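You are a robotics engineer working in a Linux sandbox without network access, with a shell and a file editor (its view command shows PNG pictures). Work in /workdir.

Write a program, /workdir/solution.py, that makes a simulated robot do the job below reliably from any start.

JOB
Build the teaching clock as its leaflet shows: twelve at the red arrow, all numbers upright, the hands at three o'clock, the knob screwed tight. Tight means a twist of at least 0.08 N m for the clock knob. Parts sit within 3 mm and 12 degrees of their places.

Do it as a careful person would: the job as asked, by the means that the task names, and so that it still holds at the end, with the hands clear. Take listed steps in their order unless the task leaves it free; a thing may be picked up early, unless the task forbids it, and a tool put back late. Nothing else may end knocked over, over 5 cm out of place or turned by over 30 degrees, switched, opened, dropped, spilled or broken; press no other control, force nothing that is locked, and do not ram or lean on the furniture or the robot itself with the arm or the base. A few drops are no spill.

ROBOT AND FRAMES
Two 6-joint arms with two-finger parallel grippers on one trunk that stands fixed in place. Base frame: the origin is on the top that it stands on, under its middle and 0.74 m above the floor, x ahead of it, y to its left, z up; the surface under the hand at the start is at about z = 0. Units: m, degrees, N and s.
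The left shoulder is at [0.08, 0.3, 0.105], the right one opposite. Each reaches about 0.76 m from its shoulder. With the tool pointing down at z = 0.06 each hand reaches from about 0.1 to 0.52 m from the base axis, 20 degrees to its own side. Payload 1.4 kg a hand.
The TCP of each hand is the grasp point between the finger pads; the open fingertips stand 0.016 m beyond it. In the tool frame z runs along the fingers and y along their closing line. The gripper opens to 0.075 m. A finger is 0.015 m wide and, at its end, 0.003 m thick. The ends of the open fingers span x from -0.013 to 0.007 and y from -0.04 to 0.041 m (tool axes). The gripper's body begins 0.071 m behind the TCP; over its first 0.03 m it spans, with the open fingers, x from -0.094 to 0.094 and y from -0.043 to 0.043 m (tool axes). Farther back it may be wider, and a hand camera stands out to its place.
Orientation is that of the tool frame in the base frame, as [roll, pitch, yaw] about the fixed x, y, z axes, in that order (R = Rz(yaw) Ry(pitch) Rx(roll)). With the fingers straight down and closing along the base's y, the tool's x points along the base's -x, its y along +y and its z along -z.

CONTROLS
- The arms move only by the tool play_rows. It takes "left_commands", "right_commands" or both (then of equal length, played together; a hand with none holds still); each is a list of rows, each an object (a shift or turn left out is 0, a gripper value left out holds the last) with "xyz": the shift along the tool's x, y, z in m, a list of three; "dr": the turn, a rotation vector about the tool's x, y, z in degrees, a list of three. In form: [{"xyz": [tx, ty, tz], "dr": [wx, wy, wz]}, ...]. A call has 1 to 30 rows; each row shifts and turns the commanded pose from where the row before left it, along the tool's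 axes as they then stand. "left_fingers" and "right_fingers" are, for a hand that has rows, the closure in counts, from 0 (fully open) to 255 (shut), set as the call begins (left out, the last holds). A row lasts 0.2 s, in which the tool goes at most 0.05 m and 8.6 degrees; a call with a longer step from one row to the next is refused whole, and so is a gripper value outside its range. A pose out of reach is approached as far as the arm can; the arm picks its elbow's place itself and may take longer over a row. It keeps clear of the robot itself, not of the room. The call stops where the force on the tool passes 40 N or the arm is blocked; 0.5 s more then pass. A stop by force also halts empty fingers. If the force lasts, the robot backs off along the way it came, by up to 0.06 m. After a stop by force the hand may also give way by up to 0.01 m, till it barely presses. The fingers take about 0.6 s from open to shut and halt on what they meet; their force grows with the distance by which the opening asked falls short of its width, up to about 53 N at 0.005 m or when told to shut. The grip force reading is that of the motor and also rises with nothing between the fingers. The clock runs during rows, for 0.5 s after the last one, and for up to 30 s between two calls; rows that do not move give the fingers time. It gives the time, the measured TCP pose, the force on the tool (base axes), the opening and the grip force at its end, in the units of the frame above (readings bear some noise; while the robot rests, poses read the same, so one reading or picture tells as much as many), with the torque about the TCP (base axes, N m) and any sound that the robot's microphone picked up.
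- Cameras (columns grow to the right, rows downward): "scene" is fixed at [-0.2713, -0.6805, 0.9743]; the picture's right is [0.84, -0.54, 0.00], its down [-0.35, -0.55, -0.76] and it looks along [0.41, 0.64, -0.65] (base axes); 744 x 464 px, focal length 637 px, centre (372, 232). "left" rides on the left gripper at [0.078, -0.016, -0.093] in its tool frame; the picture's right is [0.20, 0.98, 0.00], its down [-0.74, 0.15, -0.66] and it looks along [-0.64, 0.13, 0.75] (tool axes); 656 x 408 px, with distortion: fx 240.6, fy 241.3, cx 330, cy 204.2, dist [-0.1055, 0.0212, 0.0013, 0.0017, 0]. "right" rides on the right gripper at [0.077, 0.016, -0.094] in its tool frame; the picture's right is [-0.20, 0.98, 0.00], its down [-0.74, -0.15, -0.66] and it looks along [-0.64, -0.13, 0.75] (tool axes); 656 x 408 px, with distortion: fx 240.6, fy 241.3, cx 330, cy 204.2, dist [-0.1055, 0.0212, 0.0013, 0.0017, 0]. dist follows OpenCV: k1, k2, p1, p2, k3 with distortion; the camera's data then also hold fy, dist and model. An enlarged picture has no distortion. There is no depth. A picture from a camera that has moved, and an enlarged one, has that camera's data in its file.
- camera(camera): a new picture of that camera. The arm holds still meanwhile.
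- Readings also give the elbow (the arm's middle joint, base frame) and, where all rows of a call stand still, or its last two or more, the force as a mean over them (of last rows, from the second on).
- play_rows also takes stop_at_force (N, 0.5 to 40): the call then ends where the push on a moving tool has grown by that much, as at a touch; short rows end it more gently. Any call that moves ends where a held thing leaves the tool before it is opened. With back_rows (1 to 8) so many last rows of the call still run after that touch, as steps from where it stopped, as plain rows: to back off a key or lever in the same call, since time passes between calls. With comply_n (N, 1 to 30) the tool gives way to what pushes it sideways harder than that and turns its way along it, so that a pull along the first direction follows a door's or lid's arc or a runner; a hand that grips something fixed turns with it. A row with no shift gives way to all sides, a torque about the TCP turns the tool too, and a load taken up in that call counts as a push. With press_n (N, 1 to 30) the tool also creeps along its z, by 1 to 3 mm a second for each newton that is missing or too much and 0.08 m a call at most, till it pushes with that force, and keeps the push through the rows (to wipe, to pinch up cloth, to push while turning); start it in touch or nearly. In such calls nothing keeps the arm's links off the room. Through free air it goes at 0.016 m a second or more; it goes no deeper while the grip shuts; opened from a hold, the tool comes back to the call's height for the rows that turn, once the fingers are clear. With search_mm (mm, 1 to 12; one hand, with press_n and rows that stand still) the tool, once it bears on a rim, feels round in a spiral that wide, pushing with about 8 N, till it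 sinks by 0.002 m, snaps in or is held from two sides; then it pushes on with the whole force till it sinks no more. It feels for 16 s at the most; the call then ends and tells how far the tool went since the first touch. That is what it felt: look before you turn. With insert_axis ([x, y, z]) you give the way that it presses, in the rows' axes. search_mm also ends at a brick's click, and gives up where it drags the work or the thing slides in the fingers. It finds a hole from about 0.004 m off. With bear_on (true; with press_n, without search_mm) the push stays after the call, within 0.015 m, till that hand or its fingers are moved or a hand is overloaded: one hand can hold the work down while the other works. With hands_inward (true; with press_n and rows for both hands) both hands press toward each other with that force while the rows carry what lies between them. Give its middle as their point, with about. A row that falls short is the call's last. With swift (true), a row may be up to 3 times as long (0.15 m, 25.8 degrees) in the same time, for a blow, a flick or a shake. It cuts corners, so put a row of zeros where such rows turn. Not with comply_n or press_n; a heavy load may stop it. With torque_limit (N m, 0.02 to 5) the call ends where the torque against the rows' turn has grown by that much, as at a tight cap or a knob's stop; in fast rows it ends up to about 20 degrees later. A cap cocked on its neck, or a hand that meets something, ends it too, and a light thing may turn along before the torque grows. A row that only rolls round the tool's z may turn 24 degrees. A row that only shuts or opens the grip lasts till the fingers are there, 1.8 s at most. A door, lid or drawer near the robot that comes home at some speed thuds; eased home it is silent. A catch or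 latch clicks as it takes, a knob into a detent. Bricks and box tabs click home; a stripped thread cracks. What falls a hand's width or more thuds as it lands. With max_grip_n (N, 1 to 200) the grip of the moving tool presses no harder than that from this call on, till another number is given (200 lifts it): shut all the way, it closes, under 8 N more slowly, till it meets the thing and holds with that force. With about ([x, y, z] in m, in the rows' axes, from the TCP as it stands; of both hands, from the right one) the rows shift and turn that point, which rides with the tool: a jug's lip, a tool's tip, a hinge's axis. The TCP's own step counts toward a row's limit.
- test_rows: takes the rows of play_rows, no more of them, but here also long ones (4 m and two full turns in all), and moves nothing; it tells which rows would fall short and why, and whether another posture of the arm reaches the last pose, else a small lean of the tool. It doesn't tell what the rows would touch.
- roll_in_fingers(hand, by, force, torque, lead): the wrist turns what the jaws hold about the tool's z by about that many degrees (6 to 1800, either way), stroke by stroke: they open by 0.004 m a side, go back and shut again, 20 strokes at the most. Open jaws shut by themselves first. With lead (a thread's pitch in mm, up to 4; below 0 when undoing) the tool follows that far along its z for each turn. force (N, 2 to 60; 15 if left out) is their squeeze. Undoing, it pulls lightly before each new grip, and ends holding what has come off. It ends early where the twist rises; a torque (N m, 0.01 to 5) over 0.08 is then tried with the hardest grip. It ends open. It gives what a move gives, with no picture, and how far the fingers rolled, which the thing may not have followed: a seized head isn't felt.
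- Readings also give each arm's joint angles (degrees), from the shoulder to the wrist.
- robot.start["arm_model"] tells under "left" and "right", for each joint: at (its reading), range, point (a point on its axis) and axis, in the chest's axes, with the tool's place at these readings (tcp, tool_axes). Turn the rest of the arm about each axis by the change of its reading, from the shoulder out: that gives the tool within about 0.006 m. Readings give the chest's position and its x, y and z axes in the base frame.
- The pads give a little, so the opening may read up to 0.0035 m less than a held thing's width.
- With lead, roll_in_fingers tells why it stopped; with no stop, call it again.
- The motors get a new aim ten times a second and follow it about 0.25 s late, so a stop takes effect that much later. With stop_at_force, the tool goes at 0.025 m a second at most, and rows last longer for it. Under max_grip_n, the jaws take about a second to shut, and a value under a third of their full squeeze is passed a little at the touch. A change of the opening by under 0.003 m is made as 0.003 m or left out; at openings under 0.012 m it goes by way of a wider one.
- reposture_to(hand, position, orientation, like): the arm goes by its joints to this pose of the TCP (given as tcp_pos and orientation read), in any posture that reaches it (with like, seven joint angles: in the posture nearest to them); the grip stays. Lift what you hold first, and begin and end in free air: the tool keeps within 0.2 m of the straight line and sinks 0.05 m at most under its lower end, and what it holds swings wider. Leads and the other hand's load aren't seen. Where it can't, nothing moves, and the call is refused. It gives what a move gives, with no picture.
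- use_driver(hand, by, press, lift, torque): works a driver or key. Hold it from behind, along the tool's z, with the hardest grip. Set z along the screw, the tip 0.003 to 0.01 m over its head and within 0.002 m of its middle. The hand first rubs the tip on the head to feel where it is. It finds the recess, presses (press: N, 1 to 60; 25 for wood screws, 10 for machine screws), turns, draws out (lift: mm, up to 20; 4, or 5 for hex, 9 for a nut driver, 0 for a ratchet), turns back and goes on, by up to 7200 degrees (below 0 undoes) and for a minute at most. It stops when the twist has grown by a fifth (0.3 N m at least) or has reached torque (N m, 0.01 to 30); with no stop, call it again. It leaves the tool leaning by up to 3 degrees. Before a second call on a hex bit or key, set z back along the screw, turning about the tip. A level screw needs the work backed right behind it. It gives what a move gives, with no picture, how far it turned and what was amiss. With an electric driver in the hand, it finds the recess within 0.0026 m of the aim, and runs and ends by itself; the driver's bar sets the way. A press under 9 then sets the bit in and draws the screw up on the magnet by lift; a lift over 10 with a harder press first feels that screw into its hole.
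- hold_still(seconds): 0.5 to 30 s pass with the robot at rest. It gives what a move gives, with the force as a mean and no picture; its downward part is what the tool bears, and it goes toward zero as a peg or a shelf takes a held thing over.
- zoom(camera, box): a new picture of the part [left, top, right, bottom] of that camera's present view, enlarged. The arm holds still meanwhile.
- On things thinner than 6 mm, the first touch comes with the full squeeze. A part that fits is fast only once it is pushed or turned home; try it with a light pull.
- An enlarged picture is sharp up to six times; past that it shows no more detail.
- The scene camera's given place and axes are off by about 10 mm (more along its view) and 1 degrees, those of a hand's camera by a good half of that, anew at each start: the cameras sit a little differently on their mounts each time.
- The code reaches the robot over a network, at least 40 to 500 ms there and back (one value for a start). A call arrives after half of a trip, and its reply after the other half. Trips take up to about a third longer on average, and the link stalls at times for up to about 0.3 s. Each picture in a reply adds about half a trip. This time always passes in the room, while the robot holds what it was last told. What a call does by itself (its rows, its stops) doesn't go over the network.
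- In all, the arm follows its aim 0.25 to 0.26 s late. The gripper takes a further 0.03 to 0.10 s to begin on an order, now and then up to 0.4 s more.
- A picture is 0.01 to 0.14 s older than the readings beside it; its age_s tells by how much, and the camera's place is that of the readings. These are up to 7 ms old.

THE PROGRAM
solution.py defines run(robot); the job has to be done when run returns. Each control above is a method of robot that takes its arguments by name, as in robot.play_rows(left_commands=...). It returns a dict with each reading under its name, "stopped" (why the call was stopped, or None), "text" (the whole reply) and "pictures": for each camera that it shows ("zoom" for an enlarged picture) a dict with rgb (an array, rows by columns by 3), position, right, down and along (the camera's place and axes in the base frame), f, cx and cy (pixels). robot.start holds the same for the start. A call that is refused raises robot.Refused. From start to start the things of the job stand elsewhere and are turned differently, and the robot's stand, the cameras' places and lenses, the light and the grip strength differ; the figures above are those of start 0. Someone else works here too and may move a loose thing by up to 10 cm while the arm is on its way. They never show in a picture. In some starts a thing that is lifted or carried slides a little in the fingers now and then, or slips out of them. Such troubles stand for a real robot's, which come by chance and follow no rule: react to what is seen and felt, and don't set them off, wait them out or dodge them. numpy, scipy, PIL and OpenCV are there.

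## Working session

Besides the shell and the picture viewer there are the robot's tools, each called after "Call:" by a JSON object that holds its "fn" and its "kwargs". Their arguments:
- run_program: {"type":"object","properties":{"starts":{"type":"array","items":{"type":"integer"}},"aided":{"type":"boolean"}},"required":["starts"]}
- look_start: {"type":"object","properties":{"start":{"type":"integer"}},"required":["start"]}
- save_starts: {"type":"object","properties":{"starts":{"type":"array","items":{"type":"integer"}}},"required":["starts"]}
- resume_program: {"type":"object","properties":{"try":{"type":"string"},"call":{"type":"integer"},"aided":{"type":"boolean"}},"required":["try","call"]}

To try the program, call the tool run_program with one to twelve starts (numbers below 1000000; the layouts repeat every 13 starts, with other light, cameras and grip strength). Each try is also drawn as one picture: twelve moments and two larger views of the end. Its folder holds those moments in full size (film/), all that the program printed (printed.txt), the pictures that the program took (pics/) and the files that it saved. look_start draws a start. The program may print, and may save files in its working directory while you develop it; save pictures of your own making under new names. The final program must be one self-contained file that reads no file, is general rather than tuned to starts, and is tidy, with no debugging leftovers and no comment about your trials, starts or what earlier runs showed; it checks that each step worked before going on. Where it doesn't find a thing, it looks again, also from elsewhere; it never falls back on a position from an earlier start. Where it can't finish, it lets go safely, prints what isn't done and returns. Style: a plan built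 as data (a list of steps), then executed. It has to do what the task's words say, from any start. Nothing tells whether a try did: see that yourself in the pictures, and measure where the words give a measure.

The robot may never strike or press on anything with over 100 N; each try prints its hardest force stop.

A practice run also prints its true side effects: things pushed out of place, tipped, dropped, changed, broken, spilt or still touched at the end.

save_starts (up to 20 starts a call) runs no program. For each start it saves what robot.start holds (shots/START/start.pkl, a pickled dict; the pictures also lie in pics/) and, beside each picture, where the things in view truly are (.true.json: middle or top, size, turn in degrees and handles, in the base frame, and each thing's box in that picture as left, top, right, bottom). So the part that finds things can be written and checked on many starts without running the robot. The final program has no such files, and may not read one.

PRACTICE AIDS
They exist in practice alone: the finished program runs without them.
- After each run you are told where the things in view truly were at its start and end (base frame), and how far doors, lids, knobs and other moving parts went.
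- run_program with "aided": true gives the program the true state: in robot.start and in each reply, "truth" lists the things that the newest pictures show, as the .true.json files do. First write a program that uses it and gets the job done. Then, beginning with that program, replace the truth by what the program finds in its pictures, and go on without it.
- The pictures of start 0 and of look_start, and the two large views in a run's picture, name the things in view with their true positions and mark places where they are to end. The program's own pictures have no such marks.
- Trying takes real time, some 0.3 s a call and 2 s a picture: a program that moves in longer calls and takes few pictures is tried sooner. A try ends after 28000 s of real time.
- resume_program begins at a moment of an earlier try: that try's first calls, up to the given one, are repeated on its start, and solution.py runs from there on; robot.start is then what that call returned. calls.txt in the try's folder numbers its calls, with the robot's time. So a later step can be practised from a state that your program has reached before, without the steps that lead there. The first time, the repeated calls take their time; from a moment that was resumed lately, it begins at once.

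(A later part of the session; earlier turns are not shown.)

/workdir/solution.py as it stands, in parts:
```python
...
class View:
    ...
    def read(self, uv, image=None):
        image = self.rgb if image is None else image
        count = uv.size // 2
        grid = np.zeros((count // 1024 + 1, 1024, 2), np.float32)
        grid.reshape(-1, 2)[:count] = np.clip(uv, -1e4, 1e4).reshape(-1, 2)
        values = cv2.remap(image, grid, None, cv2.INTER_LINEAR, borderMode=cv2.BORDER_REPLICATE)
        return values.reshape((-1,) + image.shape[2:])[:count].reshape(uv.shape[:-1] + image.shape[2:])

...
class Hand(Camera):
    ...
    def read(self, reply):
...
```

```bash
cd /workdir && sed -n 420,830p solution.py
```

```text
    def read(self, uv, image=None):
        image = self.rgb if image is None else image
        count = uv.size // 2
        grid = np.zeros((count // 1024 + 1, 1024, 2), np.float32)
        grid.reshape(-1, 2)[:count] = np.clip(uv, -1e4, 1e4).reshape(-1, 2)
        values = cv2.remap(image, grid, None, cv2.INTER_LINEAR, borderMode=cv2.BORDER_REPLICATE)
        return values.reshape((-1,) + image.shape[2:])[:count].reshape(uv.shape[:-1] + image.shape[2:])

    def hide(self, points):
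        """Marks the picture as covered by the convex body with these corners."""
        local = apply(inv(self.pose), points)
        if local[:, 2].min() > 0.005:
            hull = cv2.convexHull(np.round(self.pixels(local)).astype(np.int32))
            cv2.fillConvexPoly(self.hidden, hull, 255)

    def hide_balls(self, spheres):
        local = apply(inv(self.pose), spheres[:, :3])
        ring = heading(np.arange(12) * np.pi / 6)
        for centre, radius in zip(local, spheres[:, 3]):
            if centre[2] > radius + 0.005:
                sideways = np.linalg.svd(centre[None])[2][1:]
                outline = self.pixels(centre + 1.05 * radius * ring @ sideways)
                cv2.fillConvexPoly(self.hidden, np.round(outline).astype(np.int32), 255)

    def slopes(self, blur):
        """How strongly, and which way round, the colours change at each pixel."""
        key = round(blur)
        if key not in self.slope_maps:
            smooth = cv2.GaussianBlur(any_change(self.rgb), (0, 0), max(key, 1))
            down, right = np.gradient(smooth * 2.5 * max(key, 1), axis=(0, 1))
            change = np.stack([(right ** 2 - down ** 2).sum(2), 2 * (right * down).sum(2)], -1)
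            self.slope_maps[key] = np.float32(change * (self.hidden == 0)[..., None])
        return self.slope_maps[key]

    def scale(self, point):
        """Pixels a metre at that point."""
        return self.f / apply(inv(self.pose), point)[..., 2]


class Edges:
    """Points on a thing's edges, in its own frame, all of one look.

    contrast maps colours to a value that is high inside, or to channels that may change either
    way; accept judges the colours found inside and outside; a line is a dark stroke; bulge is
    the radius of a rounded edge, and blur how vague its place is.
    """

    def __init__(self, points, outward, along, contrast, accept=None, weight=1.0, line=False, bulge=0.0, blur=1e-4):
        self.points, self.outward, self.along = points, outward, along
        self.contrast, self.accept = contrast, accept
        self.weight, self.line, self.bulge, self.blur = weight, line, bulge, blur


def level_edges(points, normals, z, *look, **more):
    outward = lift(normals, 0.0)
    return Edges(lift(points, z), outward, np.cross((0, 0, 1), outward), *look, **more)


def find_edges(view, T, edges, reach):
    """Looks across each edge for where it truly lies; T is the thing in the camera's frame."""
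    local = apply(T, edges.points)
    uv = view.pixels(local)
    along = unit(view.pixels(local + 1e-4 * edges.along @ T[:3, :3].T) - uv)
    across = along[:, ::-1] * (1, -1)
    outward = view.pixels(local + 1e-4 * edges.outward @ T[:3, :3].T) - uv
    across *= np.where((across * outward).sum(1) < 0, -1, 1)[:, None]
    scale = view.f / np.maximum(local[:, 2], 0.01)
    swell = edges.bulge * scale
    seen = (local[:, 2] > 0.02) & view.inside(uv, 5) & view.visible(uv + across * swell[:, None])
    if not seen.any():
        return None
    uv, along, across, scale, swell = uv[seen], along[seen], across[seen], scale[seen], swell[seen]
    pitch = np.maximum(np.maximum(reach * scale / 14, 0.00012 * scale), 0.7)
    half = int(np.clip(np.ceil((reach * scale / pitch).max()), 2, 14))
    steps = np.arange(-half - 5, half + 6)
    line = uv[:, None] + across[:, None] * (swell[:, None] + pitch[:, None] * steps)[..., None]
    colours = sum(view.read(line + along[:, None] * (k * pitch)[:, None, None]) for k in (-1.2, 0, 1.2)) / 3
    value = edges.contrast(colours)
    kernel = [1, 1, 0, -1, -2, -1, 0, 1, 1] if edges.line else [1, 1, 0.7, 0, -0.7, -1, -1]
    response = ndimage.correlate1d(value, np.array(kernel) / 2.7, axis=1)[:, 5:-5]
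    if response.ndim == 3:
        response = np.log1p(norm(response))
    best = np.argmax(response * (1 - 0.4 * (steps[5:-5] / half) ** 2), 1)
    rows = np.arange(len(uv))
    window = best[:, None] + np.arange(11)
    near = colours[rows[:, None], window]
    inner, outer = near[:, :2].mean(1), near[:, -2:].mean(1)
    if edges.line:
        depth = np.maximum((inner + outer).sum(1)[:, None] / 2 - near[:, 1:-1].sum(2), 0) ** 2
        fine = depth @ np.arange(-4, 5) / (depth.sum(1) + 1e-6)
    else:
        step = inner - outer
        share = ((near[:, 2:-2] - outer[:, None]) * step[:, None]).sum(2) / ((step ** 2).sum(1)[:, None] + 1e-6)
        fine = np.clip(share, -0.3, 1.3).sum(1) - 3.5
    offset = pitch * (steps[5 + best] + fine)
    good = (response[rows, best] > 0.3) & (abs(fine) < 2) & view.visible(line[rows[:, None], window]).all(1)
    if edges.accept:
        good &= edges.accept(inner, outer)
    return {"points": edges.points[seen], "across": across, "scale": scale, "good": good,
            "at": (uv * across).sum(1) + offset, "weight": np.full(len(uv), edges.weight),
            "noise": np.maximum(0.4, edges.blur * scale)}


class Fit:
    """A thing's pose in the camera's frame, with its information matrix and its support."""

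    def __init__(self, pose, information, support, count, scatter):
        self.pose, self.information = pose, information
        self.support, self.count, self.scatter = support, count, scatter


def fit_pose(view, model, T, reaches, prior=None, worth=40):
    """Pulls the model's edges onto those in the picture.

    T is the thing in the camera's frame; prior(T) gives further residuals, in units of
    their own uncertainty; all edge points together count as worth independent ones.
    """
    probes = nudge(np.eye(6) * 1e-5)
    for reach in reaches:
        found = [find_edges(view, T, e, reach) for e in model(inv(T)[:3, 3], reach) if len(e.points)]
        found = [f for f in found if f]
        if not found:
            return None
        data = {key: np.concatenate([f[key] for f in found]) for key in found[0]}
        expected = data["weight"].sum()
        if data["good"].sum() < 12:
            return None
        data = {key: values[data["good"]] for key, values in data.items()}
        noise = data["noise"]
        limit = np.maximum(0.8 * reach * data["scale"], 3 * noise)
        trust = data["weight"] * min(1.0, worth / data["weight"].sum()) / np.maximum(noise, limit / 8) ** 2

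        def misses(pose):
            return (view.pixels(apply(pose, data["points"])) * data["across"]).sum(1) - data["at"]

        for attempt in range(5):
            miss = misses(T)
            J = np.stack([misses(T @ p) - miss for p in probes], 1) / 1e-5
            cut = np.maximum(limit * (1.6 - 0.25 * attempt), 3 * noise)
            w = trust * np.maximum(1 - (miss / cut) ** 2, 0) ** 2
            information = J.T @ (w[:, None] * J)
            H, g = information + np.diag([1e2] * 3 + [1.0] * 3), J.T @ (w * miss)
            if prior:
                extra = prior(T)
                K = np.stack([prior(T @ p) - extra for p in probes], 1) / 1e-5
                H, g = H + K.T @ K, g + K.T @ extra
            T = T @ nudge(-np.linalg.solve(H, g))
    miss = misses(T)
    close = abs(miss) < 3 * noise
    scatter = np.sqrt(np.mean((miss[close] / data["scale"][close]) ** 2)) if close.any() else 1.0
    return Fit(T, information, data["weight"][close].sum() / expected, int(close.sum()), scatter)


def near_pose(expected, shift, angle):
    """A prior that holds a pose near the expected one (tolerances along its own axes)."""
    back = inv(expected)
    tolerance = np.concatenate([np.broadcast_to(shift, 3), np.broadcast_to(angle, 3)])
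    return lambda T: step_of(back @ T) / tolerance


def brightness(colours):
    """Log brightness, scaled so that a clear step is about 1."""
    return np.log(colours.sum(-1) + 20) / 0.35


def any_change(colours):
    return np.log(colours + 15) / 0.25


def is_plain(colours):
    return norm(tint(colours)) < 0.08


def is_wood(colours):
    return likeness(tint(colours), "wood") > 0.5


# ---------------------------------------------------------------------------
# The board in a picture
# ---------------------------------------------------------------------------

def woodness(colours):
    return np.clip(tint(colours) @ TINTS["wood"] / norm(TINTS["wood"]) ** 2, 0, 1.2)


def board_model(empty):
    """Edges of the board, with the pockets of the numbers in empty."""
    def paper(inner, outer):
        return is_plain(inner) & is_plain(outer)

    def ticks(radius, directions):
        return level_edges(radius * directions, directions[:, ::-1] * (1, -1), DIAL_TOP,
                           lambda c: 2 * brightness(c), paper, line=True, weight=2.0)

    around = heading(np.arange(180) * 2 * RAD)
    minutes = heading(np.arange(60) * 6 * RAD)
    hours = np.delete(minutes[::5], 3, 0)
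    dial = level_edges(DIAL_RADIUS * around, around, DIAL_TOP, lambda c: -woodness(c),
                       lambda a, b: is_plain(a) & is_wood(b) & (a.sum(1) > b.sum(1)))
    arrow = level_edges(*samples(ARROW, 0.002, 0.002), DIAL_TOP, lambda c: likeness(tint(c), "red"),
                        lambda a, b: is_plain(b))
    fixed = [dial, arrow, ticks(0.0595, hours), ticks(0.061, hours)]
    walls, facing = np.zeros((0, 2)), np.zeros((0, 2))
    for number in empty:
        points, normals = samples(grown(OUTLINES[BLOCK_SHAPES[number - 1]], POCKET_PLAY), 0.004, 0.002)
        walls, facing = np.vstack([walls, points + pocket_centre(number)]), np.vstack([facing, normals])

    def model(eye, reach):
        away = ((eye[:2] - BOARD_RADIUS * around) * around).sum(1) < 0
        rim = level_edges(BOARD_RADIUS * around, around, np.where(away, BOARD_TOP - BOARD_BEVEL, BOARD_BEVEL),
                          woodness, lambda a, b: is_wood(a) & is_plain(b), weight=0.4)
        shown = ((walls - eye[:2]) * facing).sum(1) > 0.2 * eye[2]
        pockets = level_edges(walls[shown], facing[shown], BOARD_TOP - BOARD_BEVEL, lambda c: -2 * brightness(c),
                              lambda a, b: is_wood(a) & is_wood(b), weight=0.6)
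        return fixed + [rim, pockets] + ([ticks(0.0642, minutes)] if reach < 0.0025 else [])
    return model


# ---------------------------------------------------------------------------
# Silhouettes, and the fingers in a hand's own picture
# ---------------------------------------------------------------------------

FULL_OPENING, FINGER_END = 0.075, 0.016
FINGER_SECTIONS = [  # z, far x, near x, inner y, outer y
    (0.016, -0.0083, 0.0032, 0.0, 0.0028),
    (-0.010, -0.0285, 0.0035, 0.0, 0.0077),
    (-0.050, -0.0380, 0.0040, 0.002, 0.0247),
    (-0.072, -0.0490, 0.0040, 0.002, 0.0247),
]


def finger_pieces(opening):
    """Convex pieces of both fingers in the tool's frame, from the tips up."""
    rings = [np.array([(near, inner, z), (near, outer, z), (far, 0.002, z), (far, 0.0, z)])
             for z, far, near, inner, outer in FINGER_SECTIONS]
    return [(np.vstack(pair) + (0, opening / 2, 0)) * (1, side, 1)
            for pair in zip(rings, rings[1:]) for side in (1, -1)]


def prism(outline, bottom, top):
    return np.vstack([lift(outline, bottom), lift(outline, top)])


def silhouette(pieces, eye, spacing, inset=0.0, drawn=None):
    """Points on the outline of a body of convex pieces as seen from eye, with their directions."""
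    ahead = unit(np.vstack(pieces).mean(0) - eye)
    right = unit(np.cross(ahead, (0.3, 0.9, 0.1)))
    axes = np.stack([right, np.cross(ahead, right)], 1)

    def seen(points):
        return (points - eye) @ axes / np.maximum((points - eye) @ ahead, 1e-3)[:, None]

    rims = [p[cv2.convexHull(np.float32(1e3 * seen(p)), returnPoints=False)[:, 0]] for p in pieces]
    found = []
    for rim in rims[:drawn]:
        sides = np.roll(rim, -1, 0) - rim
        length = norm(sides)
        total = np.concatenate([[0], np.cumsum(length)])
        at = np.arange(spacing / 2, total[-1], spacing)
        side = np.searchsorted(total, at) - 1
        run = at - total[side]
        along = unit(sides)[side]
        points = rim[side] + along * run[:, None]
        keep = (length[side] < 6 * inset) | ((run > inset) & (run < length[side] - inset))
        for other in rims:
            if other is not rim:
                corners = seen(other)
                beyond = ((seen(points)[:, None] - corners) * edge_normals(corners)).sum(2).max(1)
                keep &= beyond > inset / norm(points - eye)
        outward = unit(np.cross(along, points - eye))
        found.append(np.stack([points, outward, along])[:, keep])
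    return np.concatenate(found, 1)


def finger_model(opening):
    pieces = finger_pieces(opening)

    def model(eye, reach):
        points, outward, along = silhouette(pieces, eye, 0.001, 0.0001, drawn=4)
        bands = [(points[:, 2] > 0.015, 3.0), ((points[:, 2] <= 0.015) & (points[:, 2] > -0.008), 1.0),
                 ((points[:, 2] < -0.014) & (points[:, 2] > -0.035), 0.15)]
        return [Edges(points[band], outward[band], along[band], lambda c: -brightness(c), weight=weight)
                for band, weight in bands]
    return model


def find_fingers(view, expected, opening):
    """The tool's pose in the frame of its camera, from the outline of the fingers."""
    model = finger_model(opening)
    points, outward, _ = silhouette(finger_pieces(opening), inv(expected)[:3, 3], 0.002, 0.0001, drawn=4)
    keep = points[:, 2] > -0.035
    inside, outside = (apply(expected, points[keep] + k * outward[keep]) for k in (-0.001, 0.0012))
    light = cv2.GaussianBlur(brightness(view.rgb), (0, 0), 0.0005 * view.f / expected[2, 3])
    across, deep = np.arange(-0.016, 0.0161, 0.001), np.arange(-0.028, 0.0281, 0.002)
    shifts = np.stack(np.meshgrid(across, across, deep), -1).reshape(len(across), -1, 1, 3)
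    steps = (view.read(view.pixels(outside + row), light) - view.read(view.pixels(inside + row), light)
             for row in shifts)
    start = shifted(expected, *shifts.reshape(-1, 3)[np.argmax([np.clip(step, -0.5, 1).sum(1) for step in steps])])
    return fit_pose(view, model, start, [0.002, 0.001, 0.0006], near_pose(start, 0.005, 0.15 * RAD))


# ---------------------------------------------------------------------------
# The parts, and how they are told apart and located in a picture
# ---------------------------------------------------------------------------

def beyond(points, outline):
    """How far the points lie outside a convex outline."""
    return ((points[..., None, :] - outline) * edge_normals(outline)).sum(-1).max(-1)


class Shape:
    """A kind of part: upright convex prisms on z = 0, with a colour and a seat on the board."""

    clear_support = 0.75  # from this on, a held part is where it was in the fingers
    slide_margin = 0.15  # by this much another place in the fingers has to fit better
    numeral, ink = (), 1

    def __init__(self, name, colour, outlines, height, seat, rounding):
        self.name, self.colour, self.outlines, self.height = name, colour, outlines, height
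        self.seat, self.rounding = seat, rounding
        self.pieces = [prism(o, 0, height) for o in outlines]
        self.corners = np.vstack(self.pieces)
        self.middle = (self.corners.min(0) + self.corners.max(0)) / 2
        self.radius = norm(self.corners - self.middle).max()
        self.is_round = np.ptp(norm(outlines[-1])) < 1e-6 and len(outlines[-1]) > 8
        self.faces = np.array([(0, 0, -1), (0, 0, 1)])  # that it can rest on
        rim = []
        for outline in outlines:
            points, normals = samples(outline, 0.0012, 0.0008)
            free = np.all([beyond(points, o) > 0.001 for o in outlines if o is not outline] + [points[:, 0] < 1], 0)
            rim.append(np.stack([points - rounding * normals, normals])[:, free])
        self.rim, self.normals = np.concatenate(rim, 1)
        self.uprights = [corner for o in outlines if len(o) <= 6
                         for corner in zip(grown(o, -0.3 * rounding), np.roll(edge_normals(o), 1, 0), edge_normals(o))
                         if norm(corner[0]) > 0.012]

    def paint(self, colours):
        return likeness(tint(colours), self.colour)

    def model(self, eye, reach):
        """The edges that show from the eye; from below they are those of its mirror image, without the number."""
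        if eye[2] > self.height / 2:
            return self.edges_from_above(eye, reach, self.numeral)
        every = self.edges_from_above(eye * (1, 1, -1) + (0, 0, self.height), reach, [])
        for edges in every:
            edges.points = edges.points * (1, 1, -1) + (0, 0, self.height)
        return every

    def edges_from_above(self, eye, reach, numeral):
        """From afar the outline of the paint; from near by every edge, as glare and shade spoil the colour."""
        def against_background(inner, outer):
            return (self.paint(inner) > 0.5) & (self.paint(outer) < 0.5)

        def painted(inner, outer):
            return (self.paint(inner) > 0.3) & (self.paint(outer) < 0.8)

        def in_view(points):
            at_top = points[:, :2] + (eye - points)[:, :2] * (top - points[:, 2:]) / max(eye[2], 2 * top)
            return np.all([beyond(at_top, outline) > -r for outline in self.outlines], 0)

        r, top = self.rounding, self.height - self.rounding
        facing = (unit(eye - lift(self.rim, top))[:, :2] * self.normals).sum(1)
        overlook = unit(eye - (0, 0, top))[2]
        far, near = facing < 0, facing > 0.06
        foot = (facing > 0.2 * (reach < 0.003)) & in_view(lift(self.rim + r * self.normals, r))
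        if reach >= 0.003:
            return [level_edges(self.rim[side], self.normals[side], z, self.paint, against_background, bulge=r)
                    for side, z in ((far, top), (foot, r))]
        face = np.clip(overlook / 0.3, 0, 1)
        edges = [
            level_edges(self.rim[far], self.normals[far], top, any_change,
                        bulge=r, weight=max(face, 0.01), blur=1.5e-4),
            level_edges(self.rim[foot], self.normals[foot], r, any_change, painted, bulge=r, blur=1.5e-4),
            level_edges(self.rim[near] + 0.7 * r * self.normals[near], self.normals[near], top + 0.7 * r,
                        any_change, weight=0.6 if self.numeral else 0.25, blur=3e-4),
        ]
        for corner, before, after in self.uprights:
            points = lift(np.tile(corner, (int(self.height / 0.0012) - 2, 1)), 0.0)
            points[:, 2] = np.linspace(0.002, self.height - 0.002, len(points))
            shown = np.array([before, after]) @ unit(eye - points.mean(0))[:2]
            if shown.max() > 0.2 and abs(shown).min() > 0.03:
                points = points[in_view(points + lift(2 * r * unit(before + after), 0))]
                outward = np.tile(lift(unit(before + after), 0), (len(points), 1))
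                upward = np.tile((0, 0, 1), (len(points), 1))
                edges.append(Edges(points, outward, upward, any_change, weight=0.5, blur=3e-4))
        if numeral and face > 0:
            points, normals = map(np.vstack, zip(*[samples(s, 0.001, 0.0003) for s in numeral]))
            edges.append(level_edges(points, normals, self.height + INK_RELIEF, lambda c: 2 * self.ink * brightness(c),
                                     weight=0.4 * face, blur=1.5e-4))
        return edges


class Marked(Shape):
    """A stout part with a mark on one face, at that height, which tells how it lies."""

    def mark(self, strokes, height, spins):
        outline = self.outlines[0]
        sides = edge_normals(outline) if len(outline) < 8 or self.is_round else np.array([(0, 1), (0, -1)])
        self.faces = np.vstack([self.faces, lift(sides, 0)])
        spins = [R for R in turn(2, spins) if beyond(outline @ R[:2, :2], outline).max() < 1e-4]
        rolls = range(0, 360, 90 if abs(np.ptp(outline[:, 0]) - self.height) < 0.002 else 180)
        turns = frame([[turn(1, roll * RAD) @ R for R in spins] for roll in rolls])
        self.lookalikes = frame(p=self.middle) @ turns @ frame(p=-self.middle)  # poses that fill the same outline
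        pitch, half = 0.0005, 21
        printed = np.zeros((2 * half + 1, 2 * half + 1), np.uint8)
        cv2.fillPoly(printed, [np.int32(16 * (stroke / pitch + half)) for stroke in strokes], 1, shift=4)
        grid = (np.stack(np.indices(printed.shape)[::-1], -1) - half) * pitch
        on_face = beyond(grid, outline) < -self.margin
        self.label = lift(grid[on_face], height), cv2.GaussianBlur(np.float32(printed), (0, 0), 1.0)[on_face]
```

```bash
cd /workdir && python - <<'E'
import ast,re,collections
s=open('solution.py').read()
t=ast.parse(s)
names=collections.Counter(re.findall(r'[A-Za-z_][A-Za-z_0-9]*',s))
for n in ast.walk(t):
    if isinstance(n,(ast.FunctionDef,ast.ClassDef)) and names[n.name]<2: print('unused def',n.name,n.lineno)
    if isinstance(n,ast.Name) and isinstance(n.ctx,ast.Store) and names[n.id]<2 and n.id!='_': print('unused var',n.id,n.lineno)
    if isinstance(n,ast.Attribute) and isinstance(n.ctx,ast.Store) and names[n.attr]<2: print('unused attr',n.attr,n.lineno)
for f in ast.walk(t):
    if isinstance(f,ast.FunctionDef):
        st={n.id for n in ast.walk(f) if isinstance(n,ast.Name) and isinstance(n.ctx,ast.Store)}|{a.arg for a in f.args.args}
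        ld={n.id for n in ast.walk(f) if isinstance(n,ast.Name) and isinstance(n.ctx,ast.Load)}
        u=st-ld-{'_','self'}
        if u: print('local',f.name,f.lineno,u)
E
grep -n -i "start \|trial\|debug\|run 0\|earlier" solution.py | head -20; grep -n "print(" solution.py
```

```text
local righting_costs 1959 {'hand'}
local model 697 {'reach'}
local anchor_pose 1616 {'view'}
717:    start = shifted(expected, *shifts.reshape(-1, 3)[np.argmax([np.clip(step, -0.5, 1).sum(1) for step in steps])])
1430:    scores = np.array([edge_scores(view, model, tool @ start, steps @ tool[:3, :3].T) for start in starts])
1441:    scores = [edge_scores(view, model, start, np.zeros((1, 3)))[0] for start in starts]
2309:            for earlier in visited:
2310:                cost = cost + 2.5 * np.exp(-(norm((q - earlier) * (1, 1, 1, 1.5, 1.5, 0.6)) / 0.7) ** 2)
2402:                     and all(norm(place - earlier) > 0.03 for earlier in visited)
2733:        start = shifted(stroke.pose, *self.behind(shape, stroke.direction, stroke.aside) - planned)
2734:        if norm((start - stroke.pose)[:3, 3]) > 0.025:
2868:        """Turns the tool, from start in the board's frame, about the post; tells why it stopped, if it did."""
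2870:        q = hand.solve(np.array([self.board @ flat(0, 0, share * angle, -share * drop) @ start for share in shares]))
2900:        start = self.board @ pose(first)
2936:        hand, start = self.hands[side], now @ grips[k].pose
3027:            print(f"Not done: {title} ({trouble})")
```

```bash
cd /workdir && sed -n 1600,1640p solution.py; sed -n 1945,1985p solution.py; sed -n 2940,3027p solution.py
```

```text
class SceneCamera(Camera):
    def __init__(self, robot, calibration):
        super().__init__(robot, "scene", calibration)
        self.given = View(self.lens).given
        self.grip = np.eye(4)

    @property
    def doubt(self):
        """By what angle its rays may be off."""
        return 0.005 if self.calibrated else 0.018

    @property
    def eye(self):
        return self.given @ nudge(self.calibration.errors("scene"))

    def anchor_pose(self, view, state=None):
        return self.given @ nudge(self.calibration.errors("scene", state))

    def place(self, view):
        view.pose = self.eye


class Hand(Camera):
    def __init__(self, robot, side, calibration):
        super().__init__(robot, side, calibration)
        self.read(robot.start)
        self.aim = self.reading
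        self.mount = inv(self.reading) @ View(self.lens).given
        self.lens_offsets = {}  # equations for them, one set for each reading that was followed by a picture
        self.grip = inv(self.mount)
        self.fingers_known = False
        self.parked = False
        self.load = None

    def read(self, reply):
        self.reply = reply
        angles = Rotation.from_euler("xyz", reply[f"{self.name}_orientation"], degrees=True)
        self.reading = frame(angles.as_matrix(), reply[f"{self.name}_tcp_pos"])
        self.q = inverse(self.name, self.reading)
        if np.isnan(self.q).any():
                    pose = flat(0, 0, np.arctan2(line[1], line[0]) + side) @ knob_grip(lean)
                else:
                    pose = inv(T) @ roll @ grip_at(point, np.arctan2(y, x) + side, lean, lowest)
                found.append(Grip(pose, np.ptp(shape.pieces[0] @ line), cost + (lean / (22 * RAD)) ** 2 + 4 * abs(z)))
    return found


def lean_costs(shape, held):
    """How far from upright the held part ends if it is let go with each lean of the tool, and how much it topples."""
    down = -(tool_pose(np.zeros(3), 0.0, LEANS) @ held)[:, 2, :3] @ shape.faces.T
    topple = np.arccos(np.minimum(down.max(1), 1))
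    return 12 * (np.arccos(-shape.faces[down.argmax(1), 2]) + topple * (1 + (topple / (33 * RAD)) ** 4))


def righting_costs(hand, shape, grips):
    """How badly each grip suits setting the part down upright."""
    return np.array([lean_costs(shape, inv(grip.pose)).min() for grip in grips])


def shun_cost(hand, q, shunned):
    """A penalty for postures near those in which something went wrong."""
    return sum(4 * np.exp(-(norm(q - failed) / 0.2) ** 2) for side, failed in shunned
               if side == hand.name and np.isfinite(failed).all())


def rake_grips(grips):
    """Which of these grips on a clock hand leave its blade standing out beyond the fingers."""
    blades = np.array([grip.pose[1, :3] for grip in grips])
    return (blades[:, 2] > 0.6) & (blades[:, 0] < 0) & (abs(blades[:, 1]) < 0.05)


def pushing_poses(random, toward, load, count):
    """Poses of the tool, most of them leaning toward that way, with the fingers' or the rake's end on the origin."""
    lean = FLATTEST_PUSH * random.uniform(0, 1, count) ** 0.7
    poses = tool_pose(np.zeros(3), toward + 0.5 * random.normal(size=count) ** 3, lean)
    poses = poses @ frame(turn(2, random.uniform(-np.pi, np.pi, count)))
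    corners = np.vstack(finger_pieces(0.0)[:2])
    end, rest = corners[corners[:, 2] > 0], corners[corners[:, 2] < 0]
    if load:
        rake, held = load
        end, rest = (apply(held, rake.corners[part]) for part in (rake.corners[:, 1] > 0.02, rake.corners[:, 1] < 0.02))
        hand.wait(3, opening=0.015)
        self.orbit(hand, start, angle, 0.1)
        hand.wait(3, opening=0.029)
        hand.rise(HOVER)
        self.calibration.loosen_board(0.002, 3 * RAD)

    def set_pointers(self):
        """Turns the hands to three o'clock where the knob has dragged them along."""
        for _ in range(4):
            found = self.sight_seated(POINTERS)
            if not all(is_home(shape, found[shape]) for shape in POINTERS):
                raise Trouble("the clock's hands are not seen on the post")
            shape = max(POINTERS, key=lambda pointer: abs(yaw_of(found[pointer])))
            if abs(yaw_of(found[shape])) < 5 * RAD:
                return
            self.turn_pointer(shape, -yaw_of(found[shape]))
            self.tighten()
        raise Trouble("the clock's hands do not stay at three o'clock")

    def withdraw(self):
        for hand in self.hands:
            self.park(hand)


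# ---------------------------------------------------------------------------
# The plan
# ---------------------------------------------------------------------------

PATIENCE = 500  # seconds after which a step is not begun anew


class Step(NamedTuple):
    title: str
    action: Callable
    arguments: tuple = ()
    needs: tuple = ()  # titles of steps that must have worked
    tries: int = 3


def seating(shape, needs):
    return Step(f"put the {shape.name} in its place", Builder.seat, (shape,), needs, tries=12)


def make_plan(builder):
    wake = Step("lift the arms", Builder.wake)
    board = Step("find the board", Builder.find_board, needs=(wake.title,))
    ready = (board.title,)
    cameras = [Step(f"set the {hand.name} camera by the board", Builder.calibrate, (hand,), ready)
               for hand in builder.hands]
    parts = Step("look for the parts", Builder.search, (SHAPES, 6), ready)
    blocks = [seating(shape, ready) for shape in BLOCKS]
    check = Step("check the blocks", Builder.check, needs=ready)
    gather = [Step(f"bring the {shape.name} within reach", Builder.bring_near, (shape,), ready)
              for shape in (MINUTE_HAND, KNOB)]
    hour = seating(HOUR_HAND, ready)
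    minute = seating(MINUTE_HAND, (hour.title,))
    knob = seating(KNOB, (minute.title,))
    tight = Step("screw the knob tight", Builder.tighten, needs=(knob.title,))
    time = Step("set the hands to three o'clock", Builder.set_pointers, needs=(tight.title,))
    clear = Step("take the hands clear", Builder.withdraw)
    return [wake, board, *cameras, parts, *blocks, check, *blocks, *gather, hour, minute, knob, tight, time, clear]


def attempt(builder, step):
    """Tries a step as often as it allows; gives what went wrong last, or None."""
    builder.shunned.clear()
    deadline = builder.clock + PATIENCE
    for _ in range(step.tries):
        try:
            builder.recover()
            step.action(builder, *step.arguments)
            return None
        except Exception as error:  # whatever it is, the hands are to be brought to safety
            trouble = str(error) or type(error).__name__
        if builder.clock > deadline:
            break
    return trouble


def run(robot):
    builder = Builder(robot)
    troubles = {}
    for step in make_plan(builder):
        blocked = [title for title in step.needs if troubles[title]]
        troubles[step.title] = f"could not {blocked[0]}" if blocked else attempt(builder, step)
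    for title, trouble in troubles.items():
        if trouble:
            print(f"Not done: {title} ({trouble})")
```

```bash
cd /workdir && grep -n "righting_costs" src/*.py; grep -n "def seat_costs\|def .*_costs" src/*.py
```

```text
src/70_grips.py:85:def righting_costs(hand, shape, grips):
src/85_skills.py:100:                use = np.concatenate([righting_costs(hand, shape, grips) for hand in self.hands])
src/85_skills.py:201:        use_costs = (use_costs or self.seat_costs) if is_upright(final) else righting_costs
src/70_grips.py:78:def lean_costs(shape, held):
src/70_grips.py:85:def righting_costs(hand, shape, grips):
src/85_skills.py:21:    def grip_costs(self, hand, shape, T, grips, play):
src/85_skills.py:31:    def seat_costs(self, hand, shape, grips):
src/85_skills.py:76:    def fetch(self, shape, use_costs=None):
src/85_skills.py:171:    def retake_costs(self, shape, poses, use_costs):
src/85_skills.py:182:    def put_down(self, hand, use_costs=None):
```

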